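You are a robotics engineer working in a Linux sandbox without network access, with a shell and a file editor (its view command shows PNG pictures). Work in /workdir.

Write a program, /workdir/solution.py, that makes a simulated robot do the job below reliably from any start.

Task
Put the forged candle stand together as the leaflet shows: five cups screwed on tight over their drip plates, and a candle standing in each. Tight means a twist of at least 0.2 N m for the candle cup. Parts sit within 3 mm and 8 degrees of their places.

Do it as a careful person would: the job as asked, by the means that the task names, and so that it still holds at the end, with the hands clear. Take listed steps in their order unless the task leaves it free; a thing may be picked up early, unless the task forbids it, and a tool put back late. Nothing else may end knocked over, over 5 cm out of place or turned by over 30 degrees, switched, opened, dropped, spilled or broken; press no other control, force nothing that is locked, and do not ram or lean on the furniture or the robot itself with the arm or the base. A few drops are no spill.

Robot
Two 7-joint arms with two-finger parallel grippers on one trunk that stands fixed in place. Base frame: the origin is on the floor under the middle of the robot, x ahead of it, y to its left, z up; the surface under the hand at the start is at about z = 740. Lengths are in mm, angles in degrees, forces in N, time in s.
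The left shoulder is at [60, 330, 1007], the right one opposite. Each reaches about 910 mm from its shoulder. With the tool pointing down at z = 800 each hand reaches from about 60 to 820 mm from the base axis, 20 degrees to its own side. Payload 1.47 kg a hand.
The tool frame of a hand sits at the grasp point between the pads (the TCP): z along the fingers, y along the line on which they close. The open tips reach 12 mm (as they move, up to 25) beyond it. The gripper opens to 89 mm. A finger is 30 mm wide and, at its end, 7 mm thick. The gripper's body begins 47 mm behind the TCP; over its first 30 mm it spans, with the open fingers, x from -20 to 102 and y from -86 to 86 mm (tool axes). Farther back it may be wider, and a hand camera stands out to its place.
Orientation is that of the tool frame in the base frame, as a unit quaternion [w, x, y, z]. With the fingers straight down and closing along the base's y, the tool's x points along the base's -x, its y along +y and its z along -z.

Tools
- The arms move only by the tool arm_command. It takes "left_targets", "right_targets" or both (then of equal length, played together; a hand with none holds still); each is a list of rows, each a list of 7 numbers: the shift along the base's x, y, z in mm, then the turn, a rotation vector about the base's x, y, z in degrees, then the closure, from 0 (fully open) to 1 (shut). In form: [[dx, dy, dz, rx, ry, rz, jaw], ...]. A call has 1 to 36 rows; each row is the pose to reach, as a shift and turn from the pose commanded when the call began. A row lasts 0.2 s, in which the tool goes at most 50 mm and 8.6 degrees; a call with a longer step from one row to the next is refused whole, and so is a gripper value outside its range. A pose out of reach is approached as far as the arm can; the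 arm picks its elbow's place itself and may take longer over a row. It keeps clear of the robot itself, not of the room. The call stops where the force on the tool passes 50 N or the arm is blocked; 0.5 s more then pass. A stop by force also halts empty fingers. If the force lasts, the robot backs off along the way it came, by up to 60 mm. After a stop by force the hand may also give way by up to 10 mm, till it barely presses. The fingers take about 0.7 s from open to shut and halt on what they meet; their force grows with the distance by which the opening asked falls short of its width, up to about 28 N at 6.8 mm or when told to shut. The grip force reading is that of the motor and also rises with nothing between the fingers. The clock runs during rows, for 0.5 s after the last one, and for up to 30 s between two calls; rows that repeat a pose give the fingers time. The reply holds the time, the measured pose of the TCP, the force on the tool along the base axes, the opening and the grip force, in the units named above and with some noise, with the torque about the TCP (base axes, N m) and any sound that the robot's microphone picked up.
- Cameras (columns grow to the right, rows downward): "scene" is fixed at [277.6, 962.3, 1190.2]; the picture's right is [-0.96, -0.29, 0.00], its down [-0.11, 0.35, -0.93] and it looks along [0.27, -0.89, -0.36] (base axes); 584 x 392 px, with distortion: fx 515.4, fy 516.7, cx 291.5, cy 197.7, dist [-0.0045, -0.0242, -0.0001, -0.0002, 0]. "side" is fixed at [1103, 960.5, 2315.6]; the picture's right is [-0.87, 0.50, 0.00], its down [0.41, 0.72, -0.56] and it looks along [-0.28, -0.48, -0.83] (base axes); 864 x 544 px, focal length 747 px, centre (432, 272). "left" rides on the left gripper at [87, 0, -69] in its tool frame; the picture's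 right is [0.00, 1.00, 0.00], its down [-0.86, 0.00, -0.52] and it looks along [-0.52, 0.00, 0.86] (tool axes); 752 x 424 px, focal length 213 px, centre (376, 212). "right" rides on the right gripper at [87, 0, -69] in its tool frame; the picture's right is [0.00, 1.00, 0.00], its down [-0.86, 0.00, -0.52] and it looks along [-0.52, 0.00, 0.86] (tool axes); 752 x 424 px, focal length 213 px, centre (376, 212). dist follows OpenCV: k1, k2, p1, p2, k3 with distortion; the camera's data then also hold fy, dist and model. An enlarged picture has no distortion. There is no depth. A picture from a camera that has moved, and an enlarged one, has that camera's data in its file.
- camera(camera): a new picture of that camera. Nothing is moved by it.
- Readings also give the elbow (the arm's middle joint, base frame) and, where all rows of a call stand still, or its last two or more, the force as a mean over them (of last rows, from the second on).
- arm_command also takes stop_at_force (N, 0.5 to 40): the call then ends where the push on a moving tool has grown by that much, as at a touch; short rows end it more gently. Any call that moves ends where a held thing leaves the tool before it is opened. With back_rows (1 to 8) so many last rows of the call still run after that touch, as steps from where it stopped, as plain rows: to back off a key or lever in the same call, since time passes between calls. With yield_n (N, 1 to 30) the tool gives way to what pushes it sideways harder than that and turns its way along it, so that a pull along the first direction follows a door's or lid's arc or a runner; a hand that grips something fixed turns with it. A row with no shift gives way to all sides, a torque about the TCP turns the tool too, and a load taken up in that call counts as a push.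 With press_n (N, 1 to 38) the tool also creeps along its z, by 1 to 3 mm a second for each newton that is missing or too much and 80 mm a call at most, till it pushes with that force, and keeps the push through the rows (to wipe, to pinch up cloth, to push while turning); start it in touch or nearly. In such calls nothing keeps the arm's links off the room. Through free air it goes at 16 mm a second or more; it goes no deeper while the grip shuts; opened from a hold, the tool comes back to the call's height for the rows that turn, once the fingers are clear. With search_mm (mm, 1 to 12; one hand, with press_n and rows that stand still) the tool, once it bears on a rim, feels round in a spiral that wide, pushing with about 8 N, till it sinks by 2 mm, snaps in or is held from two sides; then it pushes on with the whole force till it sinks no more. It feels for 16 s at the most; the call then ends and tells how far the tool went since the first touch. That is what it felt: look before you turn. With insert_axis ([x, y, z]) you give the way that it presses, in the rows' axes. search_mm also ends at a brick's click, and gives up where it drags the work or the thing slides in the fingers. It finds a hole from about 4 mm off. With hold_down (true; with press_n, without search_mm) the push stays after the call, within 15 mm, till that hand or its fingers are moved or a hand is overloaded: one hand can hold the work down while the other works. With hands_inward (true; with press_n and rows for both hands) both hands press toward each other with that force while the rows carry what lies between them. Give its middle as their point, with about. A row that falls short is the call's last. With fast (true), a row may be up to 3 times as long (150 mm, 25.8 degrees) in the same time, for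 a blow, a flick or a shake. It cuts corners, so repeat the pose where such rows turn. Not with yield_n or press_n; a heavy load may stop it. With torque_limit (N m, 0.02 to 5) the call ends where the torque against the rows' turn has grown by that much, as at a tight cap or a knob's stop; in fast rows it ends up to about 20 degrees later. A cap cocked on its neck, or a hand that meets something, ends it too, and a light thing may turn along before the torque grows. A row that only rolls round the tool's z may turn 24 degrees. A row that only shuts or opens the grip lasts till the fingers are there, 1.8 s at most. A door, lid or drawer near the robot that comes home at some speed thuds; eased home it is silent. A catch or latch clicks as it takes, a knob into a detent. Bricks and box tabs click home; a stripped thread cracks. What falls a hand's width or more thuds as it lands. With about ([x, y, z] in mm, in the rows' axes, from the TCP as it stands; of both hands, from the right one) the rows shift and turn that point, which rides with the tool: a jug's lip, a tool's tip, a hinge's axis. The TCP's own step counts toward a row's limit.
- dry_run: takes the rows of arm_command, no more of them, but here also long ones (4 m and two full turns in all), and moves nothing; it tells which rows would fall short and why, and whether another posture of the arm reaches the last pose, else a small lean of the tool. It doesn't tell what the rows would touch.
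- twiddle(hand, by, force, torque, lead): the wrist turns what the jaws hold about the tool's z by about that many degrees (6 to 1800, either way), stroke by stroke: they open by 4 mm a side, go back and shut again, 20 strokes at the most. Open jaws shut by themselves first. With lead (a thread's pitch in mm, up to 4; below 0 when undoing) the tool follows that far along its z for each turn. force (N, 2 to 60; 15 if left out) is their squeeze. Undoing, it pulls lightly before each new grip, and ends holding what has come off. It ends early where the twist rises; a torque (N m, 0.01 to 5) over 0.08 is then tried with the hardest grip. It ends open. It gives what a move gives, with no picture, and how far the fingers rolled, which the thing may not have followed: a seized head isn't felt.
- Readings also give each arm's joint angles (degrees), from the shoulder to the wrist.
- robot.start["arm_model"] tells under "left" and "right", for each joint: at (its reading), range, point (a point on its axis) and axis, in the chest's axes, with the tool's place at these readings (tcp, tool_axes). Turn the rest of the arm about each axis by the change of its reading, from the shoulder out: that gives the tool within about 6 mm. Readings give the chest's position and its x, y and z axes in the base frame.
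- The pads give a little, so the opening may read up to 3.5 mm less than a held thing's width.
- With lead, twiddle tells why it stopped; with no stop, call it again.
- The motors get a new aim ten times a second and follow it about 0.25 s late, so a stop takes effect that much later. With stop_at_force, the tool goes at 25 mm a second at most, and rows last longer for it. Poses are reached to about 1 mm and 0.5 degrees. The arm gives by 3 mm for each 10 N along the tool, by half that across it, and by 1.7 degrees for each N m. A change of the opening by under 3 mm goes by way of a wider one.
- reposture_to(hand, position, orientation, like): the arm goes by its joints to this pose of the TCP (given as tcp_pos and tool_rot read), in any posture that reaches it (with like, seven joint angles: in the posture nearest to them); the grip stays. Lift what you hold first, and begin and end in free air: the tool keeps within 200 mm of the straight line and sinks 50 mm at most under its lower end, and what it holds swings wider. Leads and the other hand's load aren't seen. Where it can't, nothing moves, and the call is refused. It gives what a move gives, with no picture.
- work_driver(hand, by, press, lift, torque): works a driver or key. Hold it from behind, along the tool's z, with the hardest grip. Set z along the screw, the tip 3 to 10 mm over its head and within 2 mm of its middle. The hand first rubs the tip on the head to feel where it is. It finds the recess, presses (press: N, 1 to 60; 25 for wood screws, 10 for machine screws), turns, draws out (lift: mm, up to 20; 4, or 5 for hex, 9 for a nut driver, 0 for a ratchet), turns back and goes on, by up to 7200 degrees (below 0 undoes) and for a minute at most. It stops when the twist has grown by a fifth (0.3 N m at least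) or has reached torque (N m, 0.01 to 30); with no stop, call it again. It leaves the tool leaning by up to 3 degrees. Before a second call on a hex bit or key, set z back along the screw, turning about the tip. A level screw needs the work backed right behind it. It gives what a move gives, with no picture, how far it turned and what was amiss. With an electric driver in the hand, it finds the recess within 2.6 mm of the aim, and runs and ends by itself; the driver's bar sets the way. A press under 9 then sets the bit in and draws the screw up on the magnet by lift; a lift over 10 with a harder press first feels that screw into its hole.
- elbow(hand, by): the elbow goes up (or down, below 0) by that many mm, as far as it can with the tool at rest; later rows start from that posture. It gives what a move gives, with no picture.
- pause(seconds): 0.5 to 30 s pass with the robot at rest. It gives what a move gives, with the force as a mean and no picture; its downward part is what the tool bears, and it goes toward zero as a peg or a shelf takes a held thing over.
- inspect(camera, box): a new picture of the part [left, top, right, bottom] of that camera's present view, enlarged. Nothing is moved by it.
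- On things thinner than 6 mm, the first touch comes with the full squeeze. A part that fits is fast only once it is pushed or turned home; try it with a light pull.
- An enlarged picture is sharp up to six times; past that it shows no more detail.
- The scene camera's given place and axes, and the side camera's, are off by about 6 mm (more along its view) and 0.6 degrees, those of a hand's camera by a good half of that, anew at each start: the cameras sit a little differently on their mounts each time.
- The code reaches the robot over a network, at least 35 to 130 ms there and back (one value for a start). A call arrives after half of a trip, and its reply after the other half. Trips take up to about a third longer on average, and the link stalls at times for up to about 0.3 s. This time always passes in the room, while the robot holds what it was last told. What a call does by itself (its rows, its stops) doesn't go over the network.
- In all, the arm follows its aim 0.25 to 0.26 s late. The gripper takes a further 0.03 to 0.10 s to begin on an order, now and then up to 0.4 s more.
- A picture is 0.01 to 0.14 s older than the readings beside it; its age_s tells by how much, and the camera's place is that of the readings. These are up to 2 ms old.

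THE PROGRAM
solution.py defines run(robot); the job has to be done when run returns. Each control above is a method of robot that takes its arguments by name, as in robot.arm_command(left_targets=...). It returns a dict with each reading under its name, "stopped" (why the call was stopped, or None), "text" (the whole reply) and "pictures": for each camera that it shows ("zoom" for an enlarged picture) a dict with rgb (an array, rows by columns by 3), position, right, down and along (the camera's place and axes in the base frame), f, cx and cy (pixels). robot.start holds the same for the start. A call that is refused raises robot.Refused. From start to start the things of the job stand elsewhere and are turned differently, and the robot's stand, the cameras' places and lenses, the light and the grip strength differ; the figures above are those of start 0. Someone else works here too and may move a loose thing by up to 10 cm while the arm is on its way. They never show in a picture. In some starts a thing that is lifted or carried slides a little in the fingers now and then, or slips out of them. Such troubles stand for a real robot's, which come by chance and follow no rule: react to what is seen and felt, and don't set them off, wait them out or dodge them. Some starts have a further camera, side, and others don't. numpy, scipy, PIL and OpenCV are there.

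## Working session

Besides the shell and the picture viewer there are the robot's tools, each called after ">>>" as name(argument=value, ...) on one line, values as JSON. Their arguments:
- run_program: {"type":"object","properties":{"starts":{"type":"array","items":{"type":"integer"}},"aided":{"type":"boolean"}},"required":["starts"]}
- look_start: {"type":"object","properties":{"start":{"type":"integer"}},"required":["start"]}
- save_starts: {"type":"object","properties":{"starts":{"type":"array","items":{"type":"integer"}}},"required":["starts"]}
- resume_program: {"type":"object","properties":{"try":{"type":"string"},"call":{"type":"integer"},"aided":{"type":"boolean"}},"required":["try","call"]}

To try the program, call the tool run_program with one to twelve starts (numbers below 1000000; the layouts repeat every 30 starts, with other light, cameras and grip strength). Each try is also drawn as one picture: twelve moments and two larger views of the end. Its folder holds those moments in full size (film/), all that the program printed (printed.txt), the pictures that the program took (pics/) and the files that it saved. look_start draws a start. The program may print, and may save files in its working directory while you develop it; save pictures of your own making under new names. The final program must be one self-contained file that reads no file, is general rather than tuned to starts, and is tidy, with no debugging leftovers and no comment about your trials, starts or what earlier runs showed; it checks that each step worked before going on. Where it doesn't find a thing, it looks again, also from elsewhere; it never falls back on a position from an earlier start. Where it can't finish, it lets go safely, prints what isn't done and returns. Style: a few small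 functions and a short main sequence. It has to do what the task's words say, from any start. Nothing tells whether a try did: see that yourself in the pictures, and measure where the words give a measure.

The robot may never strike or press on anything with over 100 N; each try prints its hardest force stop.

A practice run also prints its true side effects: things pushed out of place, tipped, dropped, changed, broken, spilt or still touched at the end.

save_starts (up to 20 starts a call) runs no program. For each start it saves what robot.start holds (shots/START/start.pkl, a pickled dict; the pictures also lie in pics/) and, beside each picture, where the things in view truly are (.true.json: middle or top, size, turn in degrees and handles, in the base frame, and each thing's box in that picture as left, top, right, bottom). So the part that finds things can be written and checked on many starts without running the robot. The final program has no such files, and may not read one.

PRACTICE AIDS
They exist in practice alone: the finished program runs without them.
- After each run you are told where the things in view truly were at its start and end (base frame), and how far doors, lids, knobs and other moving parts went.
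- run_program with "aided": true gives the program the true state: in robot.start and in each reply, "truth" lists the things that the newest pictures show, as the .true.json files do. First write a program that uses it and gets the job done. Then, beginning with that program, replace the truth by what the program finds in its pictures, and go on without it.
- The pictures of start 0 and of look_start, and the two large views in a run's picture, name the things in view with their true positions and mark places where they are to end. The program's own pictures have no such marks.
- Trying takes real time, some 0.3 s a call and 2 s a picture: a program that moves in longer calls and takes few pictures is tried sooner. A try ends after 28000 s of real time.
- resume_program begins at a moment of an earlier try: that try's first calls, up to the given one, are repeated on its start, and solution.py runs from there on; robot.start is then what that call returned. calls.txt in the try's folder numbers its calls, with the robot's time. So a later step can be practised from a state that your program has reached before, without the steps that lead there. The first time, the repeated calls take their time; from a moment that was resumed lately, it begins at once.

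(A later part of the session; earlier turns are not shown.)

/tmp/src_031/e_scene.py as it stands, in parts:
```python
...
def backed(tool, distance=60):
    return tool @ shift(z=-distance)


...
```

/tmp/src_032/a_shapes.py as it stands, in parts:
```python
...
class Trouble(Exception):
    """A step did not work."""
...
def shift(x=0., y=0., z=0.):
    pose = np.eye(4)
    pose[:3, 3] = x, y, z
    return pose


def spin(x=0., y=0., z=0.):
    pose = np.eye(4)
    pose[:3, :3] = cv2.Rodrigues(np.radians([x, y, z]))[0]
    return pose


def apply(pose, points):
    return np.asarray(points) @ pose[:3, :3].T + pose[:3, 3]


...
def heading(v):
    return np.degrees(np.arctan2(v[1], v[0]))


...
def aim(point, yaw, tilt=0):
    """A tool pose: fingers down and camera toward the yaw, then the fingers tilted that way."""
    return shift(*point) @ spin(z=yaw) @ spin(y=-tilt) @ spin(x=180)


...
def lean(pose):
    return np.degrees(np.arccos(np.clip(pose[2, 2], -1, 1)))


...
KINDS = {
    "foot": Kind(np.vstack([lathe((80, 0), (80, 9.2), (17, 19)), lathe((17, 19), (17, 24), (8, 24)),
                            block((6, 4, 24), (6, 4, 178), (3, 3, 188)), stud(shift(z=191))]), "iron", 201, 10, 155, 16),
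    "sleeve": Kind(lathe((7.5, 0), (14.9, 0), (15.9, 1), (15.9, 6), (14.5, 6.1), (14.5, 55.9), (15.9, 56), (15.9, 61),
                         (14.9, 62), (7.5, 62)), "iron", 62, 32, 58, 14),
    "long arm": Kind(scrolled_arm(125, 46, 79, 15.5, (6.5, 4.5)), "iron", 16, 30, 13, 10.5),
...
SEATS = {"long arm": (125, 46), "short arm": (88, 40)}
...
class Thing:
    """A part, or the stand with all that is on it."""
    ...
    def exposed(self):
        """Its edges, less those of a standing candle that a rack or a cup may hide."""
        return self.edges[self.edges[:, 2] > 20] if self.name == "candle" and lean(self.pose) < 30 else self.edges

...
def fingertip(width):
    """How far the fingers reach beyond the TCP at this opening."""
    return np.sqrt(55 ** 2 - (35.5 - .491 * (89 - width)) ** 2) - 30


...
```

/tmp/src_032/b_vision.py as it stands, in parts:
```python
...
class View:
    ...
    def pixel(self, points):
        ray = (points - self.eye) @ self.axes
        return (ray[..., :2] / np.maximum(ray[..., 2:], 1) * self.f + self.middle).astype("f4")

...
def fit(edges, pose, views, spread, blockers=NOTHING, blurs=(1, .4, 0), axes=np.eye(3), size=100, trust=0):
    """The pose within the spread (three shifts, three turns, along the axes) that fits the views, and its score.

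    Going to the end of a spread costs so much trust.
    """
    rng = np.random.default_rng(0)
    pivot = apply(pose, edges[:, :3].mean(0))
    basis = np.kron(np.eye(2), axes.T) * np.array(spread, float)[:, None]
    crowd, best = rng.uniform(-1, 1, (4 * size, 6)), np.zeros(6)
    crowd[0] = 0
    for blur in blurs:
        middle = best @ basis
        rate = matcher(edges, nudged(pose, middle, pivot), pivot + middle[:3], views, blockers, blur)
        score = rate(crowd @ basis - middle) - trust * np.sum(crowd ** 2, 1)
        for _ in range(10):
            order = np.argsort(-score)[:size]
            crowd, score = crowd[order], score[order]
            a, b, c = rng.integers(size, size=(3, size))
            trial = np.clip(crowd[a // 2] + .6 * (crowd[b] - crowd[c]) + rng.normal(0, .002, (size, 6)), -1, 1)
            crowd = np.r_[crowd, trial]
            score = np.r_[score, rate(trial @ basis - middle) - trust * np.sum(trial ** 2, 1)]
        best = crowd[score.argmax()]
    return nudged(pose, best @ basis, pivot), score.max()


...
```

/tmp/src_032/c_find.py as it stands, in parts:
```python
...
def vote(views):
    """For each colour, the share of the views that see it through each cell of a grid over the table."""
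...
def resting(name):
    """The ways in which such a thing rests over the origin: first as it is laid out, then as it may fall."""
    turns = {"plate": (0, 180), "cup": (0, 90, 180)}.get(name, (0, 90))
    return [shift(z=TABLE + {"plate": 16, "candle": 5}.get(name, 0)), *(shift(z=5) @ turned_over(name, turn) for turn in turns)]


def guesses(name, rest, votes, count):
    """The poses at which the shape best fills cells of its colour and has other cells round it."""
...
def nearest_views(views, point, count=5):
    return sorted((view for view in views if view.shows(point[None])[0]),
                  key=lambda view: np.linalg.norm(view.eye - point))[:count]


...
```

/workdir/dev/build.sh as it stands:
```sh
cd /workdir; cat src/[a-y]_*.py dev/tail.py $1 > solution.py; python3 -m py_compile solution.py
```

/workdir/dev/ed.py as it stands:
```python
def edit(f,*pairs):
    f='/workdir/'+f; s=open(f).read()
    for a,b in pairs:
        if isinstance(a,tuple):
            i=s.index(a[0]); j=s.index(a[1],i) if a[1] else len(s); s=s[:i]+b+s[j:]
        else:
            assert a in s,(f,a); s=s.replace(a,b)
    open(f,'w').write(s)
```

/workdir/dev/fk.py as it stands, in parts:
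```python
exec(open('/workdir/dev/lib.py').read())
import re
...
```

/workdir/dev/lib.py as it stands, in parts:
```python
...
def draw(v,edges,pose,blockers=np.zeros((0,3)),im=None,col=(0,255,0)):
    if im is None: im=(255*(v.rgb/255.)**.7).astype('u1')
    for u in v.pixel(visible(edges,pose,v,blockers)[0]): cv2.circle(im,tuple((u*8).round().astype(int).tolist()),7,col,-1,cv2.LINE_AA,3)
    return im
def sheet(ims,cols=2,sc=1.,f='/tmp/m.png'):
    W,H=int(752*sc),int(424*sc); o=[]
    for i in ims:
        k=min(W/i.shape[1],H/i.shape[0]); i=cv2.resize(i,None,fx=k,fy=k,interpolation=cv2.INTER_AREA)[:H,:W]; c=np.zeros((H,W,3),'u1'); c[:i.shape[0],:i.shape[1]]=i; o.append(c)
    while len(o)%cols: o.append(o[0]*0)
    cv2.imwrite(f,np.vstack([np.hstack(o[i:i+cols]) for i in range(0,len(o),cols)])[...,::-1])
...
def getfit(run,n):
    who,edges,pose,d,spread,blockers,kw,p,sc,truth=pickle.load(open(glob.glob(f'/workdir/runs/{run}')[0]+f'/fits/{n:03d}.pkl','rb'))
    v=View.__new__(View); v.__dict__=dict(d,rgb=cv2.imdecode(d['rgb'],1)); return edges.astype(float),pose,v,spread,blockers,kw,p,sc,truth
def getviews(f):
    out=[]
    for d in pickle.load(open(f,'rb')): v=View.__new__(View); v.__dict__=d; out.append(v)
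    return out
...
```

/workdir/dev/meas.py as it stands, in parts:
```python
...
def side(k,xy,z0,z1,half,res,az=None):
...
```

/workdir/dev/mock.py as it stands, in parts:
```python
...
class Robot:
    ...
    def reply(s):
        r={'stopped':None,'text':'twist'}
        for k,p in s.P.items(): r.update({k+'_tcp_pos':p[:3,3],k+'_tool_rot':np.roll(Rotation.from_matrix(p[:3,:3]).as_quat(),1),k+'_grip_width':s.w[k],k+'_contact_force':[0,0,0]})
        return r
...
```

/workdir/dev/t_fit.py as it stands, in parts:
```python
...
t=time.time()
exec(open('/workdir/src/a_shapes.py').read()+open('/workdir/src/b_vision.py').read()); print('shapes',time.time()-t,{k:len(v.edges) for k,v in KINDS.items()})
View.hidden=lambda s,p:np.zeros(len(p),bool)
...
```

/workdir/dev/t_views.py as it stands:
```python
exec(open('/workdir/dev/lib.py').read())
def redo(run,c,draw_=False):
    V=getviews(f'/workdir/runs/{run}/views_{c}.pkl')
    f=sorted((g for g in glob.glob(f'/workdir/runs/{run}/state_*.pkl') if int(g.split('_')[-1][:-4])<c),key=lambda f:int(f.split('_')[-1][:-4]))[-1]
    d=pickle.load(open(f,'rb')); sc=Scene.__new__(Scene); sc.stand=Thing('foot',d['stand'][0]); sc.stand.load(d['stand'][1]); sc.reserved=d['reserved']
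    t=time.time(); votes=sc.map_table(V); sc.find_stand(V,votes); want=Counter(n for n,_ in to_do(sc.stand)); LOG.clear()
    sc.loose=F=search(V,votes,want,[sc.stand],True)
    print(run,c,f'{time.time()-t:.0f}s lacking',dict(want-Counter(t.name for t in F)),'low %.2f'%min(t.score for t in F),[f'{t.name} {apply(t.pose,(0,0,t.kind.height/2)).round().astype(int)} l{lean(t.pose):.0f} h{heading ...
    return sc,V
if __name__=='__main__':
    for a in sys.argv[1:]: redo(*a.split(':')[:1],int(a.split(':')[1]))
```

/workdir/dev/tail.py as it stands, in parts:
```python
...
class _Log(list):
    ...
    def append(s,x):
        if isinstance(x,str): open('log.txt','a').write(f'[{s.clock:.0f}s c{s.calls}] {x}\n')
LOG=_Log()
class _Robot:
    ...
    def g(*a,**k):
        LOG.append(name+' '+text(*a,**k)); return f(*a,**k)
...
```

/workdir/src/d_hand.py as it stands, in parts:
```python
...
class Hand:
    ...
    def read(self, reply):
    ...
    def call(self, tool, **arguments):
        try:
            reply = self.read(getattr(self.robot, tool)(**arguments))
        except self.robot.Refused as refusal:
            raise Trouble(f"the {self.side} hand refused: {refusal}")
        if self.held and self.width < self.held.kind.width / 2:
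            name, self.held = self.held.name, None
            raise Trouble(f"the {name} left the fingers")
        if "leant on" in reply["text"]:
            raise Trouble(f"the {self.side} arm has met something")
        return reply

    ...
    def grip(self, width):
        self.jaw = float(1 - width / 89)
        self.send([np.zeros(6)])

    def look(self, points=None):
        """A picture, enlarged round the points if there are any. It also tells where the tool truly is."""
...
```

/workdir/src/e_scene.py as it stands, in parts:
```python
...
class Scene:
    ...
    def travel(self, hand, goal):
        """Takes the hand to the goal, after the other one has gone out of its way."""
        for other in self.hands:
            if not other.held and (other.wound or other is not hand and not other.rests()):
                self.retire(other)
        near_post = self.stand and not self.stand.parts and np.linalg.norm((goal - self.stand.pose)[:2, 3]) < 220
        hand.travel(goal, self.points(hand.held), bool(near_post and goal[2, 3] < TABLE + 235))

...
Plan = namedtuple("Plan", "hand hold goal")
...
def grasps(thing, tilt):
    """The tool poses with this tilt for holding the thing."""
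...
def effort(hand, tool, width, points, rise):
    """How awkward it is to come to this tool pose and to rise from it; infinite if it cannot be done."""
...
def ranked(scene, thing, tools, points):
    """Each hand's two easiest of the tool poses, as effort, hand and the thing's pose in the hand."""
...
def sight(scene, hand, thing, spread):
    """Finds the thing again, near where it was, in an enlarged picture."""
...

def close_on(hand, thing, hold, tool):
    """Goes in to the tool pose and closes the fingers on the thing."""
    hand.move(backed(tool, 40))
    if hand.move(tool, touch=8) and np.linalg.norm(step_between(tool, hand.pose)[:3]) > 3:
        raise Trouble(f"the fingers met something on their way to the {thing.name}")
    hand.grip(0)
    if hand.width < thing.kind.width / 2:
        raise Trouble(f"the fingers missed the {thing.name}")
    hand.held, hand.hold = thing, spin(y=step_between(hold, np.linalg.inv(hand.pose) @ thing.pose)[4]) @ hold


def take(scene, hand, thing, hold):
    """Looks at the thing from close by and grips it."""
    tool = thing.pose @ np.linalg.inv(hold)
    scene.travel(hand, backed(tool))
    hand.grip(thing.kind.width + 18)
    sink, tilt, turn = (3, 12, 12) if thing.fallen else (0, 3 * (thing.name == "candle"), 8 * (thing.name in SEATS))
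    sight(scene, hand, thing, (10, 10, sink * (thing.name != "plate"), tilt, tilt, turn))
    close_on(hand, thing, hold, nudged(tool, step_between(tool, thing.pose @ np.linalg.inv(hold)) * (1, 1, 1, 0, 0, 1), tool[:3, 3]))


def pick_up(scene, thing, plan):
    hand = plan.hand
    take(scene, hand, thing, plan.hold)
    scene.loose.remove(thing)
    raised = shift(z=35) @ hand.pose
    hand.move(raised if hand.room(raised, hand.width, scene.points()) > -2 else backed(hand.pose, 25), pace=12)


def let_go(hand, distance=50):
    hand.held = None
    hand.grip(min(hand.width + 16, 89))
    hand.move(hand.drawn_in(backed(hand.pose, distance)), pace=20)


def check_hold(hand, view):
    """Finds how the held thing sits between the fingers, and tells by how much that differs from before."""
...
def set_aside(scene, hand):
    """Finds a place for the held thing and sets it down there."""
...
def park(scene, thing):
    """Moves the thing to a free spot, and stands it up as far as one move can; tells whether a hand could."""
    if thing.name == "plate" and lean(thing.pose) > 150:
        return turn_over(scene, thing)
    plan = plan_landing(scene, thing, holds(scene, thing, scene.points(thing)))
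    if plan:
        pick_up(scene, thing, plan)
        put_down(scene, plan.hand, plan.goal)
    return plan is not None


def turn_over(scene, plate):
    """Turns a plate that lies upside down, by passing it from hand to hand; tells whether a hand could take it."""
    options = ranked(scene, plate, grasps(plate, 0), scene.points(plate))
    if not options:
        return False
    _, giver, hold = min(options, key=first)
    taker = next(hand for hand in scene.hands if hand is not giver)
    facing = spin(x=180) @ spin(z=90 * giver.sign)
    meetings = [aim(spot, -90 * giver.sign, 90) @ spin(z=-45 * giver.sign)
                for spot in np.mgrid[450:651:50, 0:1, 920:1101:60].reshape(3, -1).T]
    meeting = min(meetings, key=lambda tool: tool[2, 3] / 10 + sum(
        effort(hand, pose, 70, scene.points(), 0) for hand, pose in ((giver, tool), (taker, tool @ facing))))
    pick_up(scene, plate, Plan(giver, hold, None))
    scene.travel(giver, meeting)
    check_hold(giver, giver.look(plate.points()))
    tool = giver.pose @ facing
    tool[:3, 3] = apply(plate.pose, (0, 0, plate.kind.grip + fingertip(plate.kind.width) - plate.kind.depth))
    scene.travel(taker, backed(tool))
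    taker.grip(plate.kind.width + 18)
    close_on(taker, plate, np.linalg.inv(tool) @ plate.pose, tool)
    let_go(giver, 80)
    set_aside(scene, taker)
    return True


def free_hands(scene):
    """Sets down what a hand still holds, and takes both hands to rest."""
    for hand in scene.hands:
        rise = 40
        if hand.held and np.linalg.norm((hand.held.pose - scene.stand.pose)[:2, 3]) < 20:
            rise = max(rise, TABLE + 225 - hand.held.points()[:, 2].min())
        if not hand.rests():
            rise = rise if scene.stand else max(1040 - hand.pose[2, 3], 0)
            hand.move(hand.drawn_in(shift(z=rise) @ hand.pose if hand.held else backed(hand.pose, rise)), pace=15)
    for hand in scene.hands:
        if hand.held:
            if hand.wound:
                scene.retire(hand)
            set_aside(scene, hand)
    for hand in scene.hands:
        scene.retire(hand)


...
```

```bash
cd /workdir; grep -h 'TRY\|CRASH' runs/037_start*/log.txt | cut -d']' -f2- | sort | sed 's/  */ /g; s/TRY//' | cut -c1-110 | head -70
```

```text
  once15 off -0.1 z 761.8 f0 0.2 closed 49.9 [-1.8 -0.1 6.7] z 766.0 lifted 49.6 force 13.1
  once15 off -0.1 z 761.9 f0 -0.1 closed 50.1 [0. 0.2 5.5] z 765.8 lifted 50.1 force 9.0
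  once15 off -0.9 z 762.4 f0 0.3 closed 50.0 [-2.1 0.9 7.7] z 765.8 lifted 49.7 force 13.4
  once15 off -1.0 z 762.1 f0 0.1 closed 50.0 [-0.8 0.6 6.8] z 765.7 lifted 50.0 force 8.2
  once15 off 0.1 z 762.9 f0 0.8 closed 50.0 [-1. 0. 5.3] z 765.8 lifted 49.7 force 7.6
  once15 off 0.5 z 762.3 f0 0.4 closed 50.1 [-0.7 2.1 8. ] z 766.0 lifted 49.5 force 12.7
  once15 off 1.0 z 763.6 f0 -0.2 closed 49.4 [-2.1 -0.5 6.2] z 766.0 lifted 49.4 force 13.4
  once15 off 1.4 z 762.0 f0 -0.1 closed 49.5 [-0.1 0.3 6.9] z 765.7 lifted 49.5 force 7.9
  slow15 off -0.5 z 762.1 f0 0.3 closed 49.7 [-1.3 0.6 9. ] z 766.1 lifted 49.7 force 11.9
  slow15 off -0.5 z 762.9 f0 -0.4 closed 49.8 [-1. 1. 7.5] z 766.5 lifted 49.8 force 12.1
  slow15 off -0.7 z 762.4 f0 -0.5 closed 49.8 [-2.9 1.5 8.1] z 766.2 lifted 49.8 force 13.8
  slow15 off -0.9 z 762.9 f0 0.3 closed 49.6 [-0.7 -0.5 6.2] z 765.8 lifted 49.6 force 8.8
  slow15 off 0.1 z 762.3 f0 -0.1 closed 49.7 [-1.4 1. 4.8] z 765.8 lifted 49.7 force 12.1
  slow15 off 0.4 z 762.3 f0 0.3 closed 49.9 [-0.9 2. 7.2] z 766.4 lifted 49.9 force 8.9
  slow15 off 0.6 z 761.9 f0 0.6 closed 50.4 [-1. 1.1 7.6] z 765.7 lifted 45.5 force 0.0
  slow15 off 1.1 z 762.6 f0 0.4 closed 50.1 [-2.1 -0.4 7.2] z 766.5 lifted 49.6 force 9.0
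  slow25 off -0.5 z 763.1 f0 0.7 closed 50.0 [-2.4 1.1 8.7] z 766.9 lifted 50.0 force 14.4
  slow25 off -1.2 z 763.0 f0 -0.2 closed 50.1 [-0.3 1.1 8.3] z 766.8 lifted 50.1 force 13.9
  slow25 off 0.0 z 764.5 f0 -0.2 closed 50.2 [-1.1 0.1 4.4] z 767.0 lifted 50.2 force 9.3
  slow25 off 0.2 z 763.1 f0 3.4 closed 50.1 [-2.6 0.1 9.7] z 767.3 lifted 50.1 force 9.2
  slow25 off 0.2 z 763.6 f0 0.5 closed 50.1 [-2.7 0.4 6.6] z 767.5 lifted 50.1 force 12.0
  slow25 off 0.4 z 765.6 f0 -0.6 closed 50.4 [ 0.1 -0.8 4.3] z 767.7 lifted 50.4 force 9.4
  slow25 off 0.9 z 763.4 f0 0.2 closed 49.9 [-1. 1.1 8.2] z 767.3 lifted 49.9 force 14.4
  slow25 off 1.1 z 763.9 f0 -0.3 closed 49.9 [0.2 0.3 5. ] z 767.3 lifted 49.9 force 8.7
  std-15 off -0.4 z 762.1 f0 0.0 closed 49.4 [-1.5 -0.8 7.4] z 766.3 lifted 49.4 force 27.6
  std-15 off -0.6 z 762.5 f0 -0.1 closed 49.7 [-0.7 0.1 7. ] z 765.9 lifted 49.7 force 27.1
  std-15 off -0.6 z 762.7 f0 -0.4 closed 49.6 [-1.5 -0.7 5.6] z 765.7 lifted 49.6 force 27.8
  std-15 off -1.1 z 761.5 f0 3.5 closed 49.9 [-2.1 0.9 11.5] z 766.1 lifted 0.0 force 20.2
  std-15 off -1.1 z 763.0 f0 -0.6 closed 49.7 [-1. 1.9 6.7] z 766.4 lifted 49.7 force 27.9
  std-15 off 0.5 z 761.4 f0 1.4 closed 49.9 [-0.9 0. 9.1] z 765.9 lifted 49.9 force 27.9
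  std-15 off 0.9 z 762.6 f0 0.3 closed 49.4 [-0.5 0.1 6.2] z 765.7 lifted 49.4 force 28.2
  std-15 off 1.2 z 763.1 f0 0.0 closed 49.7 [-1. -2.3 5. ] z 765.9 lifted 49.7 force 27.6
  std15 off -0.4 z 761.4 f0 2.1 closed 0.0 [ 1.4 2. 20. ] z 774.8 lifted 0.2 force 0.0
  std15 off -0.5 z 762.4 f0 -0.2 closed 49.5 [-1. -0.4 5.5] z 765.9 lifted 49.5 force 27.4
  std15 off -1.4 z 761.6 f0 0.3 closed 49.8 [0.1 1.1 5.5] z 765.6 lifted 49.8 force 27.6
  std15 off 0.6 z 762.8 f0 0.7 closed 50.1 [-0.1 -0.1 4.1] z 765.9 lifted 50.1 force 28.0
  std15 off 0.9 z 762.7 f0 0.7 closed 49.8 [0. 1. 6.5] z 766.1 lifted 49.8 force 27.5
  std15 off 1.0 z 761.7 f0 0.8 closed 49.5 [-1.9 0.9 7.7] z 766.0 lifted 49.5 force 27.0
  std15 off 1.0 z 762.4 f0 -0.2 closed 49.5 [-1.8 0.7 8.9] z 765.9 lifted 48.2 force 20.2
  std15 off 1.2 z 763.3 f0 0.4 closed 49.3 [-0.5 -0.4 5.7] z 766.1 lifted 49.3 force 27.3
  std15 trouble stopped in row 1 (left hand): the held thing left the tool; the commanded pose is now the meas
  std25 off -0.2 z 762.8 f0 0.5 closed 50.0 [-0.4 -0.1 7. ] z 767.2 lifted 50.0 force 27.3
  std25 off -0.3 z 764.3 f0 -0.1 closed 50.0 [-0.2 0.4 5.6] z 767.0 lifted 50.0 force 27.6
  std25 off -0.7 z 763.8 f0 0.3 closed 49.9 [-2.8 0.1 5.8] z 767.0 lifted 0.0 force 22.9
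  std25 off -0.9 z 763.7 f0 0.3 closed 49.6 [-0.6 -0.6 6.7] z 767.1 lifted 49.6 force 27.6
  std25 off 0.3 z 763.6 f0 -0.3 closed 50.0 [0.3 0.2 6.4] z 766.7 lifted 50.0 force 27.7
  std25 off 1.3 z 763.4 f0 -0.3 closed 49.7 [ 0.5 -0.2 6.8] z 767.1 lifted 49.7 force 28.3
  std25 off 1.4 z 764.0 f0 -0.6 closed 0.0 [-3.1 -0.4 17.7] z 776.1 lifted 0.0 force 22.1
  std25 off 1.5 z 763.9 f0 -0.5 closed 49.6 [-1.3 0.7 5.1] z 767.2 lifted 49.6 force 27.6
```

```bash
cd /workdir && cat > /tmp/e.py <<'E'
import sys; sys.path.insert(0,'/workdir/dev')
from ed import edit
edit('src/e_scene.py',
("    hand.grip(0)\n    if hand.width < thing.kind.width / 2:","    hand.grip(46 * upturned(thing))         # a hard grip would ride up over the thin rim\n    if hand.width < thing.kind.width / 2:"),
("def close_on(",'''def upturned(thing):
    return thing.name == "plate" and lean(thing.pose) > 150


def close_on('''),
('''    if thing.name == "plate" and lean(thing.pose) > 150:
        return turn''','''    if upturned(thing):
        return turn'''),
("""(3, 12, 12) if thing.fallen else (0, 3 * (thing.name == "candle"), 8 * (thing.name in SEATS))
    sight(scene, hand, thing, (10, 10, sink * (thing.name != "plate"), tilt, tilt, turn))""",
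"""(3, 12, 12) if thing.fallen else (0, 3 * (thing.name == "candle"), 8 * (thing.name in SEATS))
    sight(scene, hand, thing, (10, 10, 0, tilt / 3, tilt / 3, 0) if thing.name == "plate" else (10, 10, sink, tilt, tilt, turn))"""),
(("def turn_over(scene, plate):","def free_hands("),'''def across(giver, hold):
    """The other hand's pose, in the giver's tool axes, for taking the plate that it holds from the open side."""
    plate = KINDS["plate"]
    point = apply(hold, (0, 0, plate.grip + fingertip(plate.width) - plate.depth))
    return shift(*point) @ spin(y=heading(hold[2::-2, 2])) @ spin(x=180) @ spin(z=90 * giver.sign)


def turn_over(scene, plate):
    """Turns an upturned plate by passing it from hand to hand; tells whether a hand could take it."""
    points = scene.points(plate)
    options = [option for tilt in (15, -15, 25) for option in ranked(scene, plate, grasps(plate, tilt), points)]
    if not options:                         # only a corner of the fingertips gets low enough
        return False
    _, giver, hold = min(options, key=first)
    taker = next(hand for hand in scene.hands if hand is not giver)
    meetings = [aim(spot, -90 * giver.sign, 90) @ spin(z=-45 * giver.sign)
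                for spot in np.mgrid[450:651:50, 0:1, 920:1101:60].reshape(3, -1).T]
    pick_up(scene, plate, Plan(giver, hold, None))
    scene.travel(giver, min(meetings, key=lambda tool: tool[2, 3] / 10 + effort(giver, tool, 70, points, 0)
                            + effort(taker, tool @ across(giver, hold), 70, points, 0)))
    if check_hold(giver, giver.look(plate.points())) > 15:
        raise Trouble("the plate has moved in the fingers")
    tool = giver.pose @ across(giver, giver.hold)
    scene.travel(taker, backed(tool))
    taker.grip(plate.kind.width + 18)
    close_on(taker, plate, np.linalg.inv(tool) @ plate.pose, tool)
    let_go(giver, 80)
    set_aside(scene, taker)
    return True


'''),
)
x=open('/workdir/dev/x_flip.py').read()
open('/workdir/dev/x_flip.py','w').write(x)
E
python3 /tmp/e.py; sh dev/build.sh dev/x_flip.py
```

```text
(no output)
```

>>> run_program(starts=[3,12], aided=true)

```text
start 3: the program ran to its end; ended at 516 s after 241 calls; force stops 0; side effects: none; picture: runs/038_start3/film.png
truly, at the start (base frame, mm): candle stand foot middle [687.0, 111.0, 840.0], turned 35.0 degrees; twisted sleeve middle [599.0, 603.0, 771.0], turned 129.0 degrees; long scrolled arm middle [886.0, 373.0, 768.0], turned -17.0 degrees; brass collar middle [537.0, 508.0, 753.0], turned -111.0 degrees; short scrolled arm middle [899.0, 193.0, 765.0], turned -62.0 degrees; bright spindle middle [700.0, 306.0, 763.0], turned -2.0 degrees; drip plate middle [700.0, -51.0, 760.0], turned -108.0 degrees; candle middle [398.0, 447.0, 791.0], turned -83.0 degrees; drip plate middle [671.0, -136.0, 760.0], turned -108.0 degrees; candle middle [405.0, 391.0, 791.0], turned -83.0 degrees; drip plate middle [643.0, -221.0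, 760.0], turned -108.0 degrees; candle middle [412.0, 336.0, 791.0], turned -83.0 degrees; drip plate middle [762.0, -119.0, 760.0], turned -108.0 degrees; candle middle [419.0, 280.0, 791.0], turned -83.0 degrees; drip plate middle [733.0, -204.0, 760.0], turned -108.0 degrees; candle middle [426.0, 224.0, 791.0], turned -83.0 degrees
truly, at the end (base frame, mm):

start 12: the program ran to its end; ended at 482 s after 239 calls; force stops 0; side effects: none; picture: runs/038_start12/film.png
truly, at the start (base frame, mm): candle stand foot middle [700.0, 20.0, 840.0], turned -143.0 degrees; twisted sleeve middle [521.0, 225.0, 771.0], turned 0.0 degrees; long scrolled arm middle [759.0, 311.0, 768.0], turned -93.0 degrees; brass collar middle [533.0, 48.0, 753.0], turned -9.0 degrees; short scrolled arm middle [704.0, 365.0, 765.0], turned -89.0 degrees; bright spindle middle [884.0, 140.0, 763.0], turned 63.0 degrees; drip plate middle [624.0, -159.0, 760.0], turned -99.0 degrees; candle middle [362.0, 314.0, 791.0], turned -71.0 degrees; drip plate middle [610.0, -248.0, 760.0], turned -99.0 degrees; candle middle [380.0, 261.0, 791.0], turned -71.0 degrees; drip plate middle [596.0, -337.0, 760.0], turned -99.0 degrees; candle middle [399.0, 208.0, 791.0], turned -71.0 degrees; drip plate middle [696.0, -216.0, 760.0], turned -99.0 degrees; candle middle [418.0, 156.0, 791.0], turned -71.0 degrees; drip plate middle [682.0, -305.0, 760.0], turned -99.0 degrees; candle middle [436.0, 103.0, 791.0], turned -71.0 degrees
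truly, at the end (base frame, mm): candle stand foot middle [700.0, 20.0, 840.0], turned -143.0 degrees; twisted sleeve middle [521.0, 225.0, 771.0], turned 0.0 degrees; long scrolled arm middle [759.0, 311.0, 768.0], turned -93.0 degrees; brass collar middle [533.0, 48.0, 753.0], turned -9.0 degrees; short scrolled arm middle [704.0, 365.0, 765.0], turned -89.0 degrees; bright spindle middle [884.0, 140.0, 763.0], turned 63.0 degrees; drip plate middle [624.0, -159.0, 760.0], turned -99.0 degrees; candle middle [362.0, 314.0, 791.0], turned -71.0 degrees; drip plate middle [610.0, -248.0, 760.0], turned -99.0 degrees; candle middle [380.0, 261.0, 791.0], turned -71.0 degrees; drip plate middle [488.0, -102.0, 752.0], turned 133.0 degrees; candle middle [399.0, 208.0, 791.0], turned -71.0 degrees; drip plate middle [489.0, -102.0, 744.0], turned -37.0 degrees; candle middle [418.0, 156.0, 791.0], turned -71.0 degrees; drip plate middle [320.0, 68.0, 744.0], turned -60.0 degrees; candle middle [436.0, 103.0, 791.0], turned -71.0 degrees
```

```bash
cd /workdir; grep -h 'NOTE\|TROUBLE\|found\|CRASH' runs/038_start*/log.txt | cut -c1-190 | head -70
```

```text
[91s c41] found 20 of 20 lacking {} lowest candle [362 314 745] 0 0.89; candle [436 103 745] 0 0.97
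[158s c68] NOTE down True
[158s c68] NOTE flip [ 488.4 -102.2  748. ]
[169s c75] NOTE stopped in row 3 (left hand): the held thing left the tool; the commanded pose is now the measured one
[169s c75] TROUBLE stopped in row 3 (left hand): the held thing left the tool; the commanded pose is now the measured one
[239s c113] NOTE down True
[239s c113] NOTE flip [296.4 -53.7 748. ]
[244s c116] TROUBLE the plate is not where it was
[253s c120] NOTE flip [ 488.4 -101.8  748. ]
[309s c147] NOTE flipped True
[363s c174] NOTE down True
[363s c174] NOTE flip [296.4 -53.7 748. ]
[367s c177] TROUBLE the plate is not where it was
[376s c181] NOTE flip [320.4  66.2 748. ]
[389s c188] NOTE stopped in row 3 (left hand): the held thing left the tool; the commanded pose is now the measured one
[389s c188] TROUBLE stopped in row 3 (left hand): the held thing left the tool; the commanded pose is now the measured one
[482s c239] found 20 of 20 lacking {} lowest plate [ 489 -102  747] 3 1.53*; plate [321  69 748] 179 1.73*
[107s c41] found 20 of 20 lacking {} lowest candle [398 446 745] 0 0.88; candle [405 391 745] 0 0.88
[178s c68] NOTE down True
[178s c68] NOTE flip [321.   88.7 748. ]
[188s c75] NOTE stopped in row 3 (left hand): the held thing left the tool; the commanded pose is now the measured one
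[188s c75] TROUBLE stopped in row 3 (left hand): the held thing left the tool; the commanded pose is now the measured one
[259s c113] NOTE down True
[259s c113] NOTE flip [296.7  41.  748. ]
[264s c116] TROUBLE the plate is not where it was
[273s c120] NOTE flip [ 392.4 -126.2  748. ]
[286s c127] NOTE stopped in row 3 (right hand): the held thing left the tool; the commanded pose is now the measured one
[286s c127] TROUBLE stopped in row 3 (right hand): the held thing left the tool; the commanded pose is now the measured one
[356s c165] NOTE down True
[356s c165] NOTE flip [296.7  41.  748. ]
[361s c168] TROUBLE the plate is not where it was
[370s c172] NOTE flip [ 368.4 -174.2  748. ]
[378s c176] TROUBLE the plate is not where it was
[389s c181] NOTE flip [ 512.4 -174.2  748. ]
[405s c189] NOTE stopped in row 3 (left hand): the held thing left the tool; the commanded pose is now the measured one
[405s c189] TROUBLE stopped in row 3 (left hand): the held thing left the tool; the commanded pose is now the measured one
[516s c241] found 20 of 20 lacking {} lowest candle [413 336 747] 0 1.02*; plate [ 510 -174  748] 179 1.55*; plate [ 391 -125  748] 179 1.59*; plate [320  90 747] 179 1.65*
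```

```bash
cd /workdir && for c in 12:7[345] 12:12[5-7] 12:18[678] 3:7[345] 3:12[567] 3:18[789]; do grep -E "c${c#*:}\]" runs/038_start${c%:*}/moves.txt | cut -c1-175; done; grep -h -A1 'take plate' runs/038_start*/log.txt | grep -B1 748 | cut -c1-110
```

```text
[166s c73] left n=2 [ -7.2   7.2 -38.5  -0.   -0.   -0.1   0.2] -> [483.3, -95.3, 762.2] w=70.9 F=[0.0, 1.2, 0.5] T=[-0.02, 0.02, -0.01] q=[ 37  53  12  72 -10  72   5] 
[168s c74] left n=1 [0.  0.  0.  0.  0.  0.  0.5] -> [485.2, -96.2, 766.4] w=50.1 F=[-0.2, 1.2, 4.5] T=[-0.03, -0.02, 0.02] q=[ 38  53  12  71 -10  72   5] 
[169s c75] left n=3 [-0.5  0.6 34.6  0.   0.1  0.1  0.5] -> [482.1, -93.9, 775.3] w=45.1 F=[-0.1, 0.4, 0.4] T=[-0.02, 0.01, 0.01] q=[37 51 12 72 -9 73  5] stopped in row 3 (le
[264s c125] left n=1 [ -3.2   3.7 -21.2   0.2   0.1   0.3   0.2] -> [491.7, -101.8, 804.0] w=71.3 F=[-1.1, 0.1, 0.2] T=[0.01, -0.02, 0.04] q=[ 24  57  36  66 -29  82  14] 
[267s c126] left n=2 [ -7.9   7.4 -39.4   0.1   0.    0.1   0.2] -> [483.2, -95.3, 764.1] w=71.3 F=[-0.5, -0.5, 0.8] T=[0.03, 0.0, -0.02] q=[ 23  58  37  70 -31  77  15] 
[268s c127] left n=1 [0.  0.  0.  0.  0.  0.  0.5] -> [483.6, -95.7, 765.7] w=52.3 F=[-1.0, 1.5, 5.1] T=[0.04, 0.05, -0.02] q=[ 23  58  37  70 -31  77  15] 
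[386s c186] left n=2 [ -7.1   7.8 -38.4  -0.    0.   -0.    0.2] -> [317.7, 70.4, 763.4] w=71.5 F=[-0.3, -1.1, -0.6] T=[0.01, 0.02, 0.04] q=[  0  19  44 136 -18  47  14] 
[388s c187] left n=1 [0.  0.  0.  0.  0.  0.  0.5] -> [318.4, 68.2, 767.0] w=48.6 F=[-1.8, -1.4, 11.4] T=[-0.11, 0.06, 0.01] q=[  0  18  45 136 -18  47  13] 
[389s c188] left n=3 [ 0.2 -0.8 35.3 -0.1 -0.   0.1  0.5] -> [316.4, 69.9, 776.3] w=48.6 F=[-1.4, -0.1, 0.5] T=[0.02, -0.1, 0.0] q=[ -1  16  46 136 -16  48  12] stopped in row
[185s c73] left n=2 [ -7.4   6.9 -38.7  -0.   -0.1   0.    0.2] -> [316.3, 92.9, 762.1] w=70.9 F=[-0.9, -0.2, -0.8] T=[0.0, -0.01, 0.04] q=[ 16  13  26 140  -9  44   4] 
[187s c74] left n=1 [0.  0.  0.  0.  0.  0.  0.5] -> [319.0, 90.9, 767.6] w=47.6 F=[0.9, 0.5, 11.2] T=[-0.06, -0.06, -0.01] q=[ 16  12  26 140  -8  45   4] 
[188s c75] left n=3 [-0.3  0.1 34.5  0.   0.1 -0.1  0.5] -> [316.7, 91.7, 777.7] w=47.1 F=[1.3, 0.5, 1.7] T=[0.03, 0.0, 0.0] q=[ 16  10  27 140  -7  47   3] stopped in row 3 (
[284s c125] right n=2 [ -9.   -5.6 -38.4   0.   -0.1  -0.1   0.2] -> [385.1, -128.9, 762.1] w=70.2 F=[-0.1, 0.9, 0.1] T=[-0.02, 0.05, -0.02] q=[ -5  20  36 133 -16  48  13] 
[285s c126] right n=1 [0.  0.  0.  0.  0.  0.  0.5] -> [387.0, -127.0, 766.3] w=50.2 F=[0.2, 2.6, 8.1] T=[0.09, -0.07, -0.04] q=[ -6  20  37 132 -15  48  13] 
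[286s c127] right n=3 [-0.5  0.4 34.8 -0.   0.1  0.2  0.5] -> [385.0, -128.6, 778.4] w=46.4 F=[1.1, 0.7, 0.4] T=[-0.06, 0.02, -0.03] q=[ -6  17  38 133 -13  50  12] stopped in
[402s c187] left n=2 [  7.1  -7.1 -38.9   0.    0.    0.    0.2] -> [516.1, -178.0, 761.9] w=70.5 F=[0.7, -0.3, 0.2] T=[0.0, 0.02, -0.02] q=[ 20  55  37  86 -48  40  30] 
[404s c188] left n=1 [0.  0.  0.  0.  0.  0.  0.5] -> [517.3, -180.0, 768.1] w=47.5 F=[0.6, -0.3, 7.1] T=[0.03, 0.0, 0.01] q=[ 20  54  38  85 -48  40  30] 
[405s c189] left n=3 [ 0.1 -0.3 34.5  0.  -0.1 -0.   0.5] -> [515.7, -179.5, 777.3] w=45.4 F=[-0.1, -0.9, 0.8] T=[0.07, 0.02, 0.02] q=[ 19  53  38  86 -47  40  30] stopped in 
[158s c68] take plate left [483.3 -97.  762.5] yaw -45 tilt 15
[163s c71]   fit#5 sight 0.85 at [ 488.6 -101.   748. ] moved [ 0.3  1.2 -0.   0.9  0.7  0. ]
--
[239s c113] take plate left [292.8 -47.5 762.5] yaw -60 tilt 15
[244s c116]   fit#14 sight 0.02 at [293.7 -58.4 748. ] moved [-2.7 -4.6 -0.   0.5  0.1 -0. ]
--
[253s c120] take plate left [483.3 -96.6 762.5] yaw -45 tilt 15
[263s c124]   fit#15 sight 0.53 at [487.4 -99.1 748. ] moved [-1.   2.7 -0.   0.8  1.   0. ]
--
[363s c174] take plate left [292.8 -47.5 762.5] yaw -60 tilt 15
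[367s c177]   fit#23 sight 0.04 at [295.9 -56.4 748. ] moved [-0.5 -2.6 -0.  -0.   0.3 -0. ]
--
[376s c181] take plate left [315.3  71.4 762.5] yaw -45 tilt 15
[383s c184]   fit#24 sight 0.80 at [322.   66.7 748. ] moved [ 1.6  0.5 -0.   1.   2.5  0. ]
--
[178s c68] take plate left [315.8  93.9 762.5] yaw -45 tilt 15
[182s c71]   fit#5 sight 0.79 at [321.8  88.2 748. ] moved [ 0.8 -0.6 -0.   2.6  0.7  0. ]
--
[259s c113] take plate left [291.6  46.2 762.5] yaw -45 tilt 15
[264s c116]   fit#14 sight 0.06 at [297.7  42.7 748. ] moved [ 1.   1.6 -0.  -0.7 -0.2 -0. ]
--
[273s c120] take plate right [ 386.1 -129.8  762.5] yaw 30 tilt 15
[280s c123]   fit#15 sight 0.74 at [ 391.3 -126.7  748. ] moved [-1.1 -0.5 -0.  -0.7  1.2  0. ]
--
[356s c165] take plate left [291.6  46.2 762.5] yaw -45 tilt 15
[361s c168]   fit#24 sight 0.05 at [293.1  42.6 748. ] moved [-3.6  1.6 -0.   1.2 -0.3  0. ]
--
[370s c172] take plate left [ 364.8 -167.9  762.5] yaw -60 tilt 15
[378s c176]   fit#25 sight 0.08 at [ 371.9 -173.3  748. ] moved [ 3.5  0.9 -0.  -1.7  0.6 -0. ]
--
[389s c181] take plate left [ 517.5 -179.3  762.5] yaw -45 tilt 15
[399s c185]   fit#26 sight 0.89 at [ 511.6 -172.5  748. ] moved [-0.8  1.7 -0.   0.6 -2.7  0. ]
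```

```bash
cd /workdir && python3 - <<'E'
import sys; sys.path.insert(0,'/workdir/dev')
from ed import edit
edit('src/d_hand.py',("if self.held and self.width < self.held.kind.width / 2:",'if self.held and (self.width < self.held.kind.width / 2 or "left the tool" in str(reply["stopped"])):'))
exec(open('/workdir/dev/lib.py').read())
V=getviews(sorted(glob.glob('/workdir/runs/033_start1/views_2*.pkl'))[0]); p=np.array([402,385,790.])
ims=[]; t=Thing('candle',shift(402,385,745))
for v in nearest_views(V,p,8):
    u=v.pixel(p).astype(int); im=draw(v,t.exposed(),t.pose); ims.append(im[max(u[1]-90,0):u[1]+90,max(u[0]-160,0):u[0]+160]); print(v.eye, fit(t.exposed(),t.pose,[v],(2,2,0,0,0,0))[1])
sheet(ims,4,.5)
for rest in resting('candle'):
    votes=vote(V); print([(round(float(f),2),g[:3,3].round()) for f,g in guesses('candle',rest,votes,7)])
E
```

```text
[ 324.04  538.61 1103.31] 0.6655986067177593
[ 524.6   240.86 1117.93] 0.4866711465935958
[ 399.17  143.92 1118.72] 0.734246650628284
[ 329.91  155.98 1119.82] 0.2711300008437213
[ 550.46  585.23 1127.77] 0.494565305456651
[ 753.28  540.18 1103.99] 0.6460888303559402
[ 401.23 -144.66 1117.4 ] 0.6589590592817827
[ 768.45 -179.6  1118.6 ] 0.7486671447753906
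[(0.56, array([499., 183., 745.])), (0.56, array([472., 234., 745.])), (0.54, array([448., 282., 745.])), (0.53, array([400., 384., 745.])), (0.52, array([424., 336., 745.])), (0.28, array([418., 315., 745.])), (0.26, array([469., 213., 745.]))]
[(0.56, array([499., 183., 745.])), (0.56, array([472., 234., 745.])), (0.54, array([448., 282., 745.])), (0.53, array([400., 384., 745.])), (0.52, array([424., 336., 745.])), (0.28, array([418., 315., 745.])), (0.26, array([469., 213., 745.]))]
[(0.33, array([366., 331., 756.])), (0.33, array([507., 251., 756.])), (0.33, array([461., 329., 756.])), (0.32, array([402., 278., 756.])), (0.31, array([434., 386., 756.])), (0.31, array([466., 239., 756.])), (0.3, array([534., 194., 756.]))]
```

View /tmp/m.png

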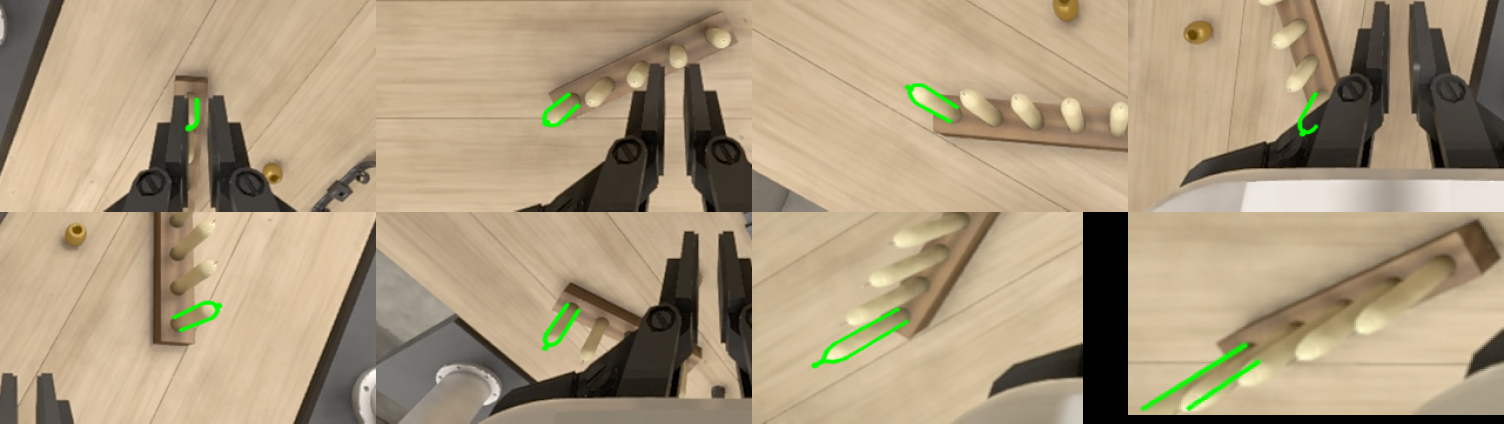

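```bash
cd /workdir && ls runs/033_start1/views*; cat > /tmp/t.py <<'E'
exec(open('/workdir/dev/t_views.py').read().split("if __name__")[0])
sc,V=redo('033_start1',220)
for l in LOG:
    if not isinstance(l,str) and l[1]=='candle' and abs(l[3][0]-400)<30: print(l)
E
python3 /tmp/t.py 2>&1 | cut -c1-250
```

```text
runs/033_start1/views_159.pkl
runs/033_start1/views_218.pkl
runs/033_start1/views_260.pkl
runs/033_start1/views_39.pkl
runs/033_start1/views_98.pkl
Traceback (most recent call last):
  File "/tmp/t.py", line 2, in <module>
    sc,V=redo('033_start1',220)
         ~~~~^^^^^^^^^^^^^^^^^^
  File "<string>", line 3, in redo
  File "<string>", line 27, in getviews
FileNotFoundError: [Errno 2] No such file or directory: '/workdir/runs/033_start1/views_220.pkl'
```

```bash
cd /workdir && sed -i 's/,220)/,218)/' /tmp/t.py; python3 /tmp/t.py 2>&1 | cut -c1-250
```

```text
033_start1 218 104s lacking {} low 0.62 ['plate [ 512 -125  744] l1 h138 1.50', 'plate [ 418 -388  743] l0 h38 1.44', 'plate [ 537 -512  743] l2 h14 1.44', 'candle [397 378 794] l15 h54 0.62']
(0.9, 'candle', 0, array([394., 378., 745.]), 0, np.float64(0.26), 0.53)
(0.9, 'candle', 0, array([425., 335., 745.]), 0, np.float64(0.79), 0.52)
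(0.9, 'candle', 0, array([415., 315., 745.]), 0, np.float64(0.23), 0.28)
(0.9, 'candle', 0, array([381., 373., 745.]), 0, np.float64(0.28), 0.23)
(0.9, 'candle', 0, array([407., 398., 745.]), 0, np.float64(0.21), 0.21)
(0.9, 'candle', 1, array([390., 368., 749.]), 15, np.float64(0.41), 0.53)
(0.9, 'candle', 1, array([426., 336., 746.]), 2, np.float64(0.8), 0.52)
(0.9, 'candle', 1, array([417., 316., 748.]), 2, np.float64(0.24), 0.28)
(0.9, 'candle', 1, array([378., 377., 747.]), 4, np.float64(0.31), 0.23)
(0.9, 'candle', 1, array([410., 391., 746.]), 4, np.float64(0.22), 0.21)
(0.9, 'candle', 2, array([371., 337., 756.]), 84, np.float64(0.18), 0.33)
(0.9, 'candle', 2, array([396., 280., 748.]), 79, np.float64(0.21), 0.32)
(0.9, 'candle', 2, array([374., 402., 756.]), 95, np.float64(0.22), 0.29)
(0.6, 'candle', 0, array([394., 378., 745.]), 0, np.float64(0.26), 0.53)
(0.6, 'candle', 0, array([381., 373., 745.]), 0, np.float64(0.28), 0.23)
(0.6, 'candle', 0, array([413., 302., 745.]), 0, np.float64(0.05), 0.21)
(0.6, 'candle', 1, array([390., 368., 749.]), 15, np.float64(0.41), 0.53)
(0.6, 'candle', 1, array([378., 377., 747.]), 4, np.float64(0.31), 0.23)
(0.6, 'candle', 2, array([371., 337., 756.]), 84, np.float64(0.18), 0.33)
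(0.6, 'candle', 2, array([404., 362., 767.]), 95, np.float64(0.19), 0.27)
```

```bash
cd /workdir && cat dev/t_fit.py | head -30; cat dev/t_search.py | head -30; python3 - <<'E'
import sys; sys.path.insert(0,'/workdir/dev')
from ed import edit
edit('src/b_vision.py',("        middle = best @ basis\n","        middle, crowd = best @ basis, np.r_[crowd, rng.uniform(-.4, .4, (size, 6))]      # the first guess stays in the race\n"))
E
python3 /tmp/t.py 2>&1 | cut -c1-250 | head -8
```

```text
import time,pickle
t=time.time()
exec(open('/workdir/src/a_shapes.py').read()+open('/workdir/src/b_vision.py').read()); print('shapes',time.time()-t,{k:len(v.edges) for k,v in KINDS.items()})
View.hidden=lambda s,p:np.zeros(len(p),bool)
S=pickle.load(open('/workdir/runs/012_start16/survey.pkl','rb')); M=pickle.load(open('/tmp/M16.pkl','rb'))
V=[View(p,np.r_[M[p['side']][:3],np.degrees(M[p['side']][3:6]/200)]) for p in S['shots']]
def draw(v,edges,pose):
    im=(255*(v.rgb/255.)**.7).astype('u1')
    for u in v.pixel(visible(edges,pose,v)[0]): cv2.circle(im,tuple((u*8).round().astype(int).tolist()),10,(0,255,0),-1,cv2.LINE_AA,3)
    return cv2.resize(im,(752,424))
ims=[]
for kind,ks,p,yaw in(('foot',[0,4,5,8,9],(502,154,740),0),('collar',[11,12],(678,203,740),0),('spindle',[13,14],(545,393,740),0),('candle',[15,17],(470,533,745),0),('long arm',[20,24,28],(705,429,740),88),('short arm',[30],(819,201,740),83),('sleeve',[32,33],(572,-26,740),0),('cup',[34,35,36],(545,-116,740),0),('plate',[37,38,40],(655,-230,756),0)):
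    for k in ks:
        t=time.time(); pose,sc=fit(KINDS[kind].edges,shift(*(np.array(p)+[3,-4,0]))@spin(z=yaw),[V[k]],[8,8,0,0,0,8 if 'arm' in kind else 30 if kind=='foot' else 0]); t=time.time()-t
        p2,s2=fit(KINDS[kind].edges,pose,[V[k]],[3,3,3,5,5,0])
        print(kind,k,pose[:3,3].round(2),round(heading(pose[:,0]),1),round(sc,2),round(t,2),' free',step_between(pose,p2).round(2),round(s2,2)); ims.append(draw(V[k],KINDS[kind].edges,pose))
ims=[cv2.resize(i,None,fx=.55,fy=.55,interpolation=cv2.INTER_AREA) for i in ims]
while len(ims)%4: ims.append(ims[0]*0)
cv2.imwrite('/tmp/m.png',np.vstack([np.hstack(ims[i:i+4]) for i in range(0,len(ims),4)])[...,::-1])
exec(open('/workdir/dev/lib.py').read())
key=sys.argv[1]
for s in map(int,sys.argv[2:]):
    V,T=load(s,key)
    if V is None: continue
    t=time.time(); sc=Scene.__new__(Scene); sc.stand=None; votes=sc.map_table(V); LOG.clear()
    sc.find_stand(V,votes); st=sc.stand; st.score=0; LOG.clear()
    F=[st]+search(V,votes,Counter(n for n,_ in to_do(st)),[st],len(os.environ.get('U',''))); t=time.time()-t
    pickle.dump(([(f.name,f.pose) for f in F],sc.fixed,sc.spots),open(f'/tmp/found_{key}{s}.pkl','wb'))
    out=[]
    for tr in T:
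        if tr['name'] not in NAMES: continue
        n=NAMES[tr['name']]; c=np.array(tr['centre']); d=[np.linalg.norm(((f.points().min(0)+f.points().max(0))/2-c)[:2]) for f in F if f.name==n]
        if min(d,default=99)>6: out.append(f"MISS {n} {c} tilt {tr['tilt']} d={min(d,default=999):.0f} "+str([l for l in LOG if l[1]==n and np.linalg.norm((l[3]-c)[:2])<55][-3:]).replace('np.float64','').replace('array',''))
    print(s,f'{t:.0f}s',len(F),' '.join(f"{n[:4]}:{min([f.score for f in F if f.name==n],default=0):.2f}" for n in list(KINDS)[1:]),[int(f.pose[2,3].round()) for f in F if f.fallen],*out)
033_start1 218 111s lacking {} low 0.77 ['plate [ 512 -125  744] l1 h133 1.50', 'plate [ 418 -388  743] l1 h2 1.45', 'plate [ 537 -512  743] l3 h10 1.44']
(0.9, 'candle', 0, array([402., 385., 745.]), 0, np.float64(0.5), 0.53)
(0.9, 'candle', 0, array([425., 335., 745.]), 0, np.float64(0.79), 0.52)
(0.9, 'candle', 0, array([415., 315., 745.]), 0, np.float64(0.23), 0.28)
(0.9, 'candle', 0, array([381., 373., 745.]), 0, np.float64(0.28), 0.23)
(0.9, 'candle', 0, array([407., 398., 745.]), 0, np.float64(0.21), 0.21)
(0.9, 'candle', 1, array([403., 384., 746.]), 1, np.float64(0.51), 0.53)
(0.9, 'candle', 1, array([426., 336., 746.]), 2, np.float64(0.81), 0.52)
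```

```bash
cd /workdir && cat > dev/t_refit.py <<'E'
exec(open('/workdir/dev/lib.py').read())
fs=sorted(glob.glob('/workdir/runs/032*/fits/*.pkl')); rng=np.random.default_rng(0); D=[]
for f in rng.choice(fs,250,replace=False):
    run,n=f.split('/')[-3],int(f[-7:-4]); e,pose,v,spread,bl,kw,p,sc,tr=getfit(run,n)
    q,s=fit(e,pose,[v],spread,bl,**kw); c=e[:,:3].mean(0); d=np.linalg.norm(apply(p,c)-apply(q,c)); D.append((d,s-sc))
    if d>1: print(run,n,f'{d:.1f} {sc:.2f} {s:.2f}')
D=np.array(D); print(np.percentile(D[:,0],[50,90,99]),np.percentile(D[:,1],[1,10,50,90,99]))
E
python3 dev/t_refit.py | tail -20; sh dev/build.sh
```

```text
032_start32 57 7.8 0.14 0.25
032_start34 149 1.8 0.91 0.97
032_start32 89 1.8 0.08 0.07
032_start36 20 16.6 0.04 0.07
032_start32 31 2.6 0.04 0.05
032_start34 51 7.1 0.09 0.14
032_start32 26 3.8 0.65 0.65
032_start36 27 2.1 0.06 0.07
032_start30 28 4.3 0.09 0.11
032_start34 17 2.3 0.66 0.65
032_start30 29 2.4 0.08 0.06
032_start35 27 9.1 0.05 0.05
032_start36 13 1.0 0.72 0.69
032_start34 107 1.5 0.10 0.11
032_start35 49 4.7 0.05 0.08
032_start32 94 2.4 0.31 0.35
032_start31 16 1.1 0.81 0.81
032_start35 62 1.8 0.23 0.24
032_start34 50 2.4 0.19 0.19
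[0.06 0.86 7.45] [-0.1  -0.02 -0.01  0.01  0.09]
```

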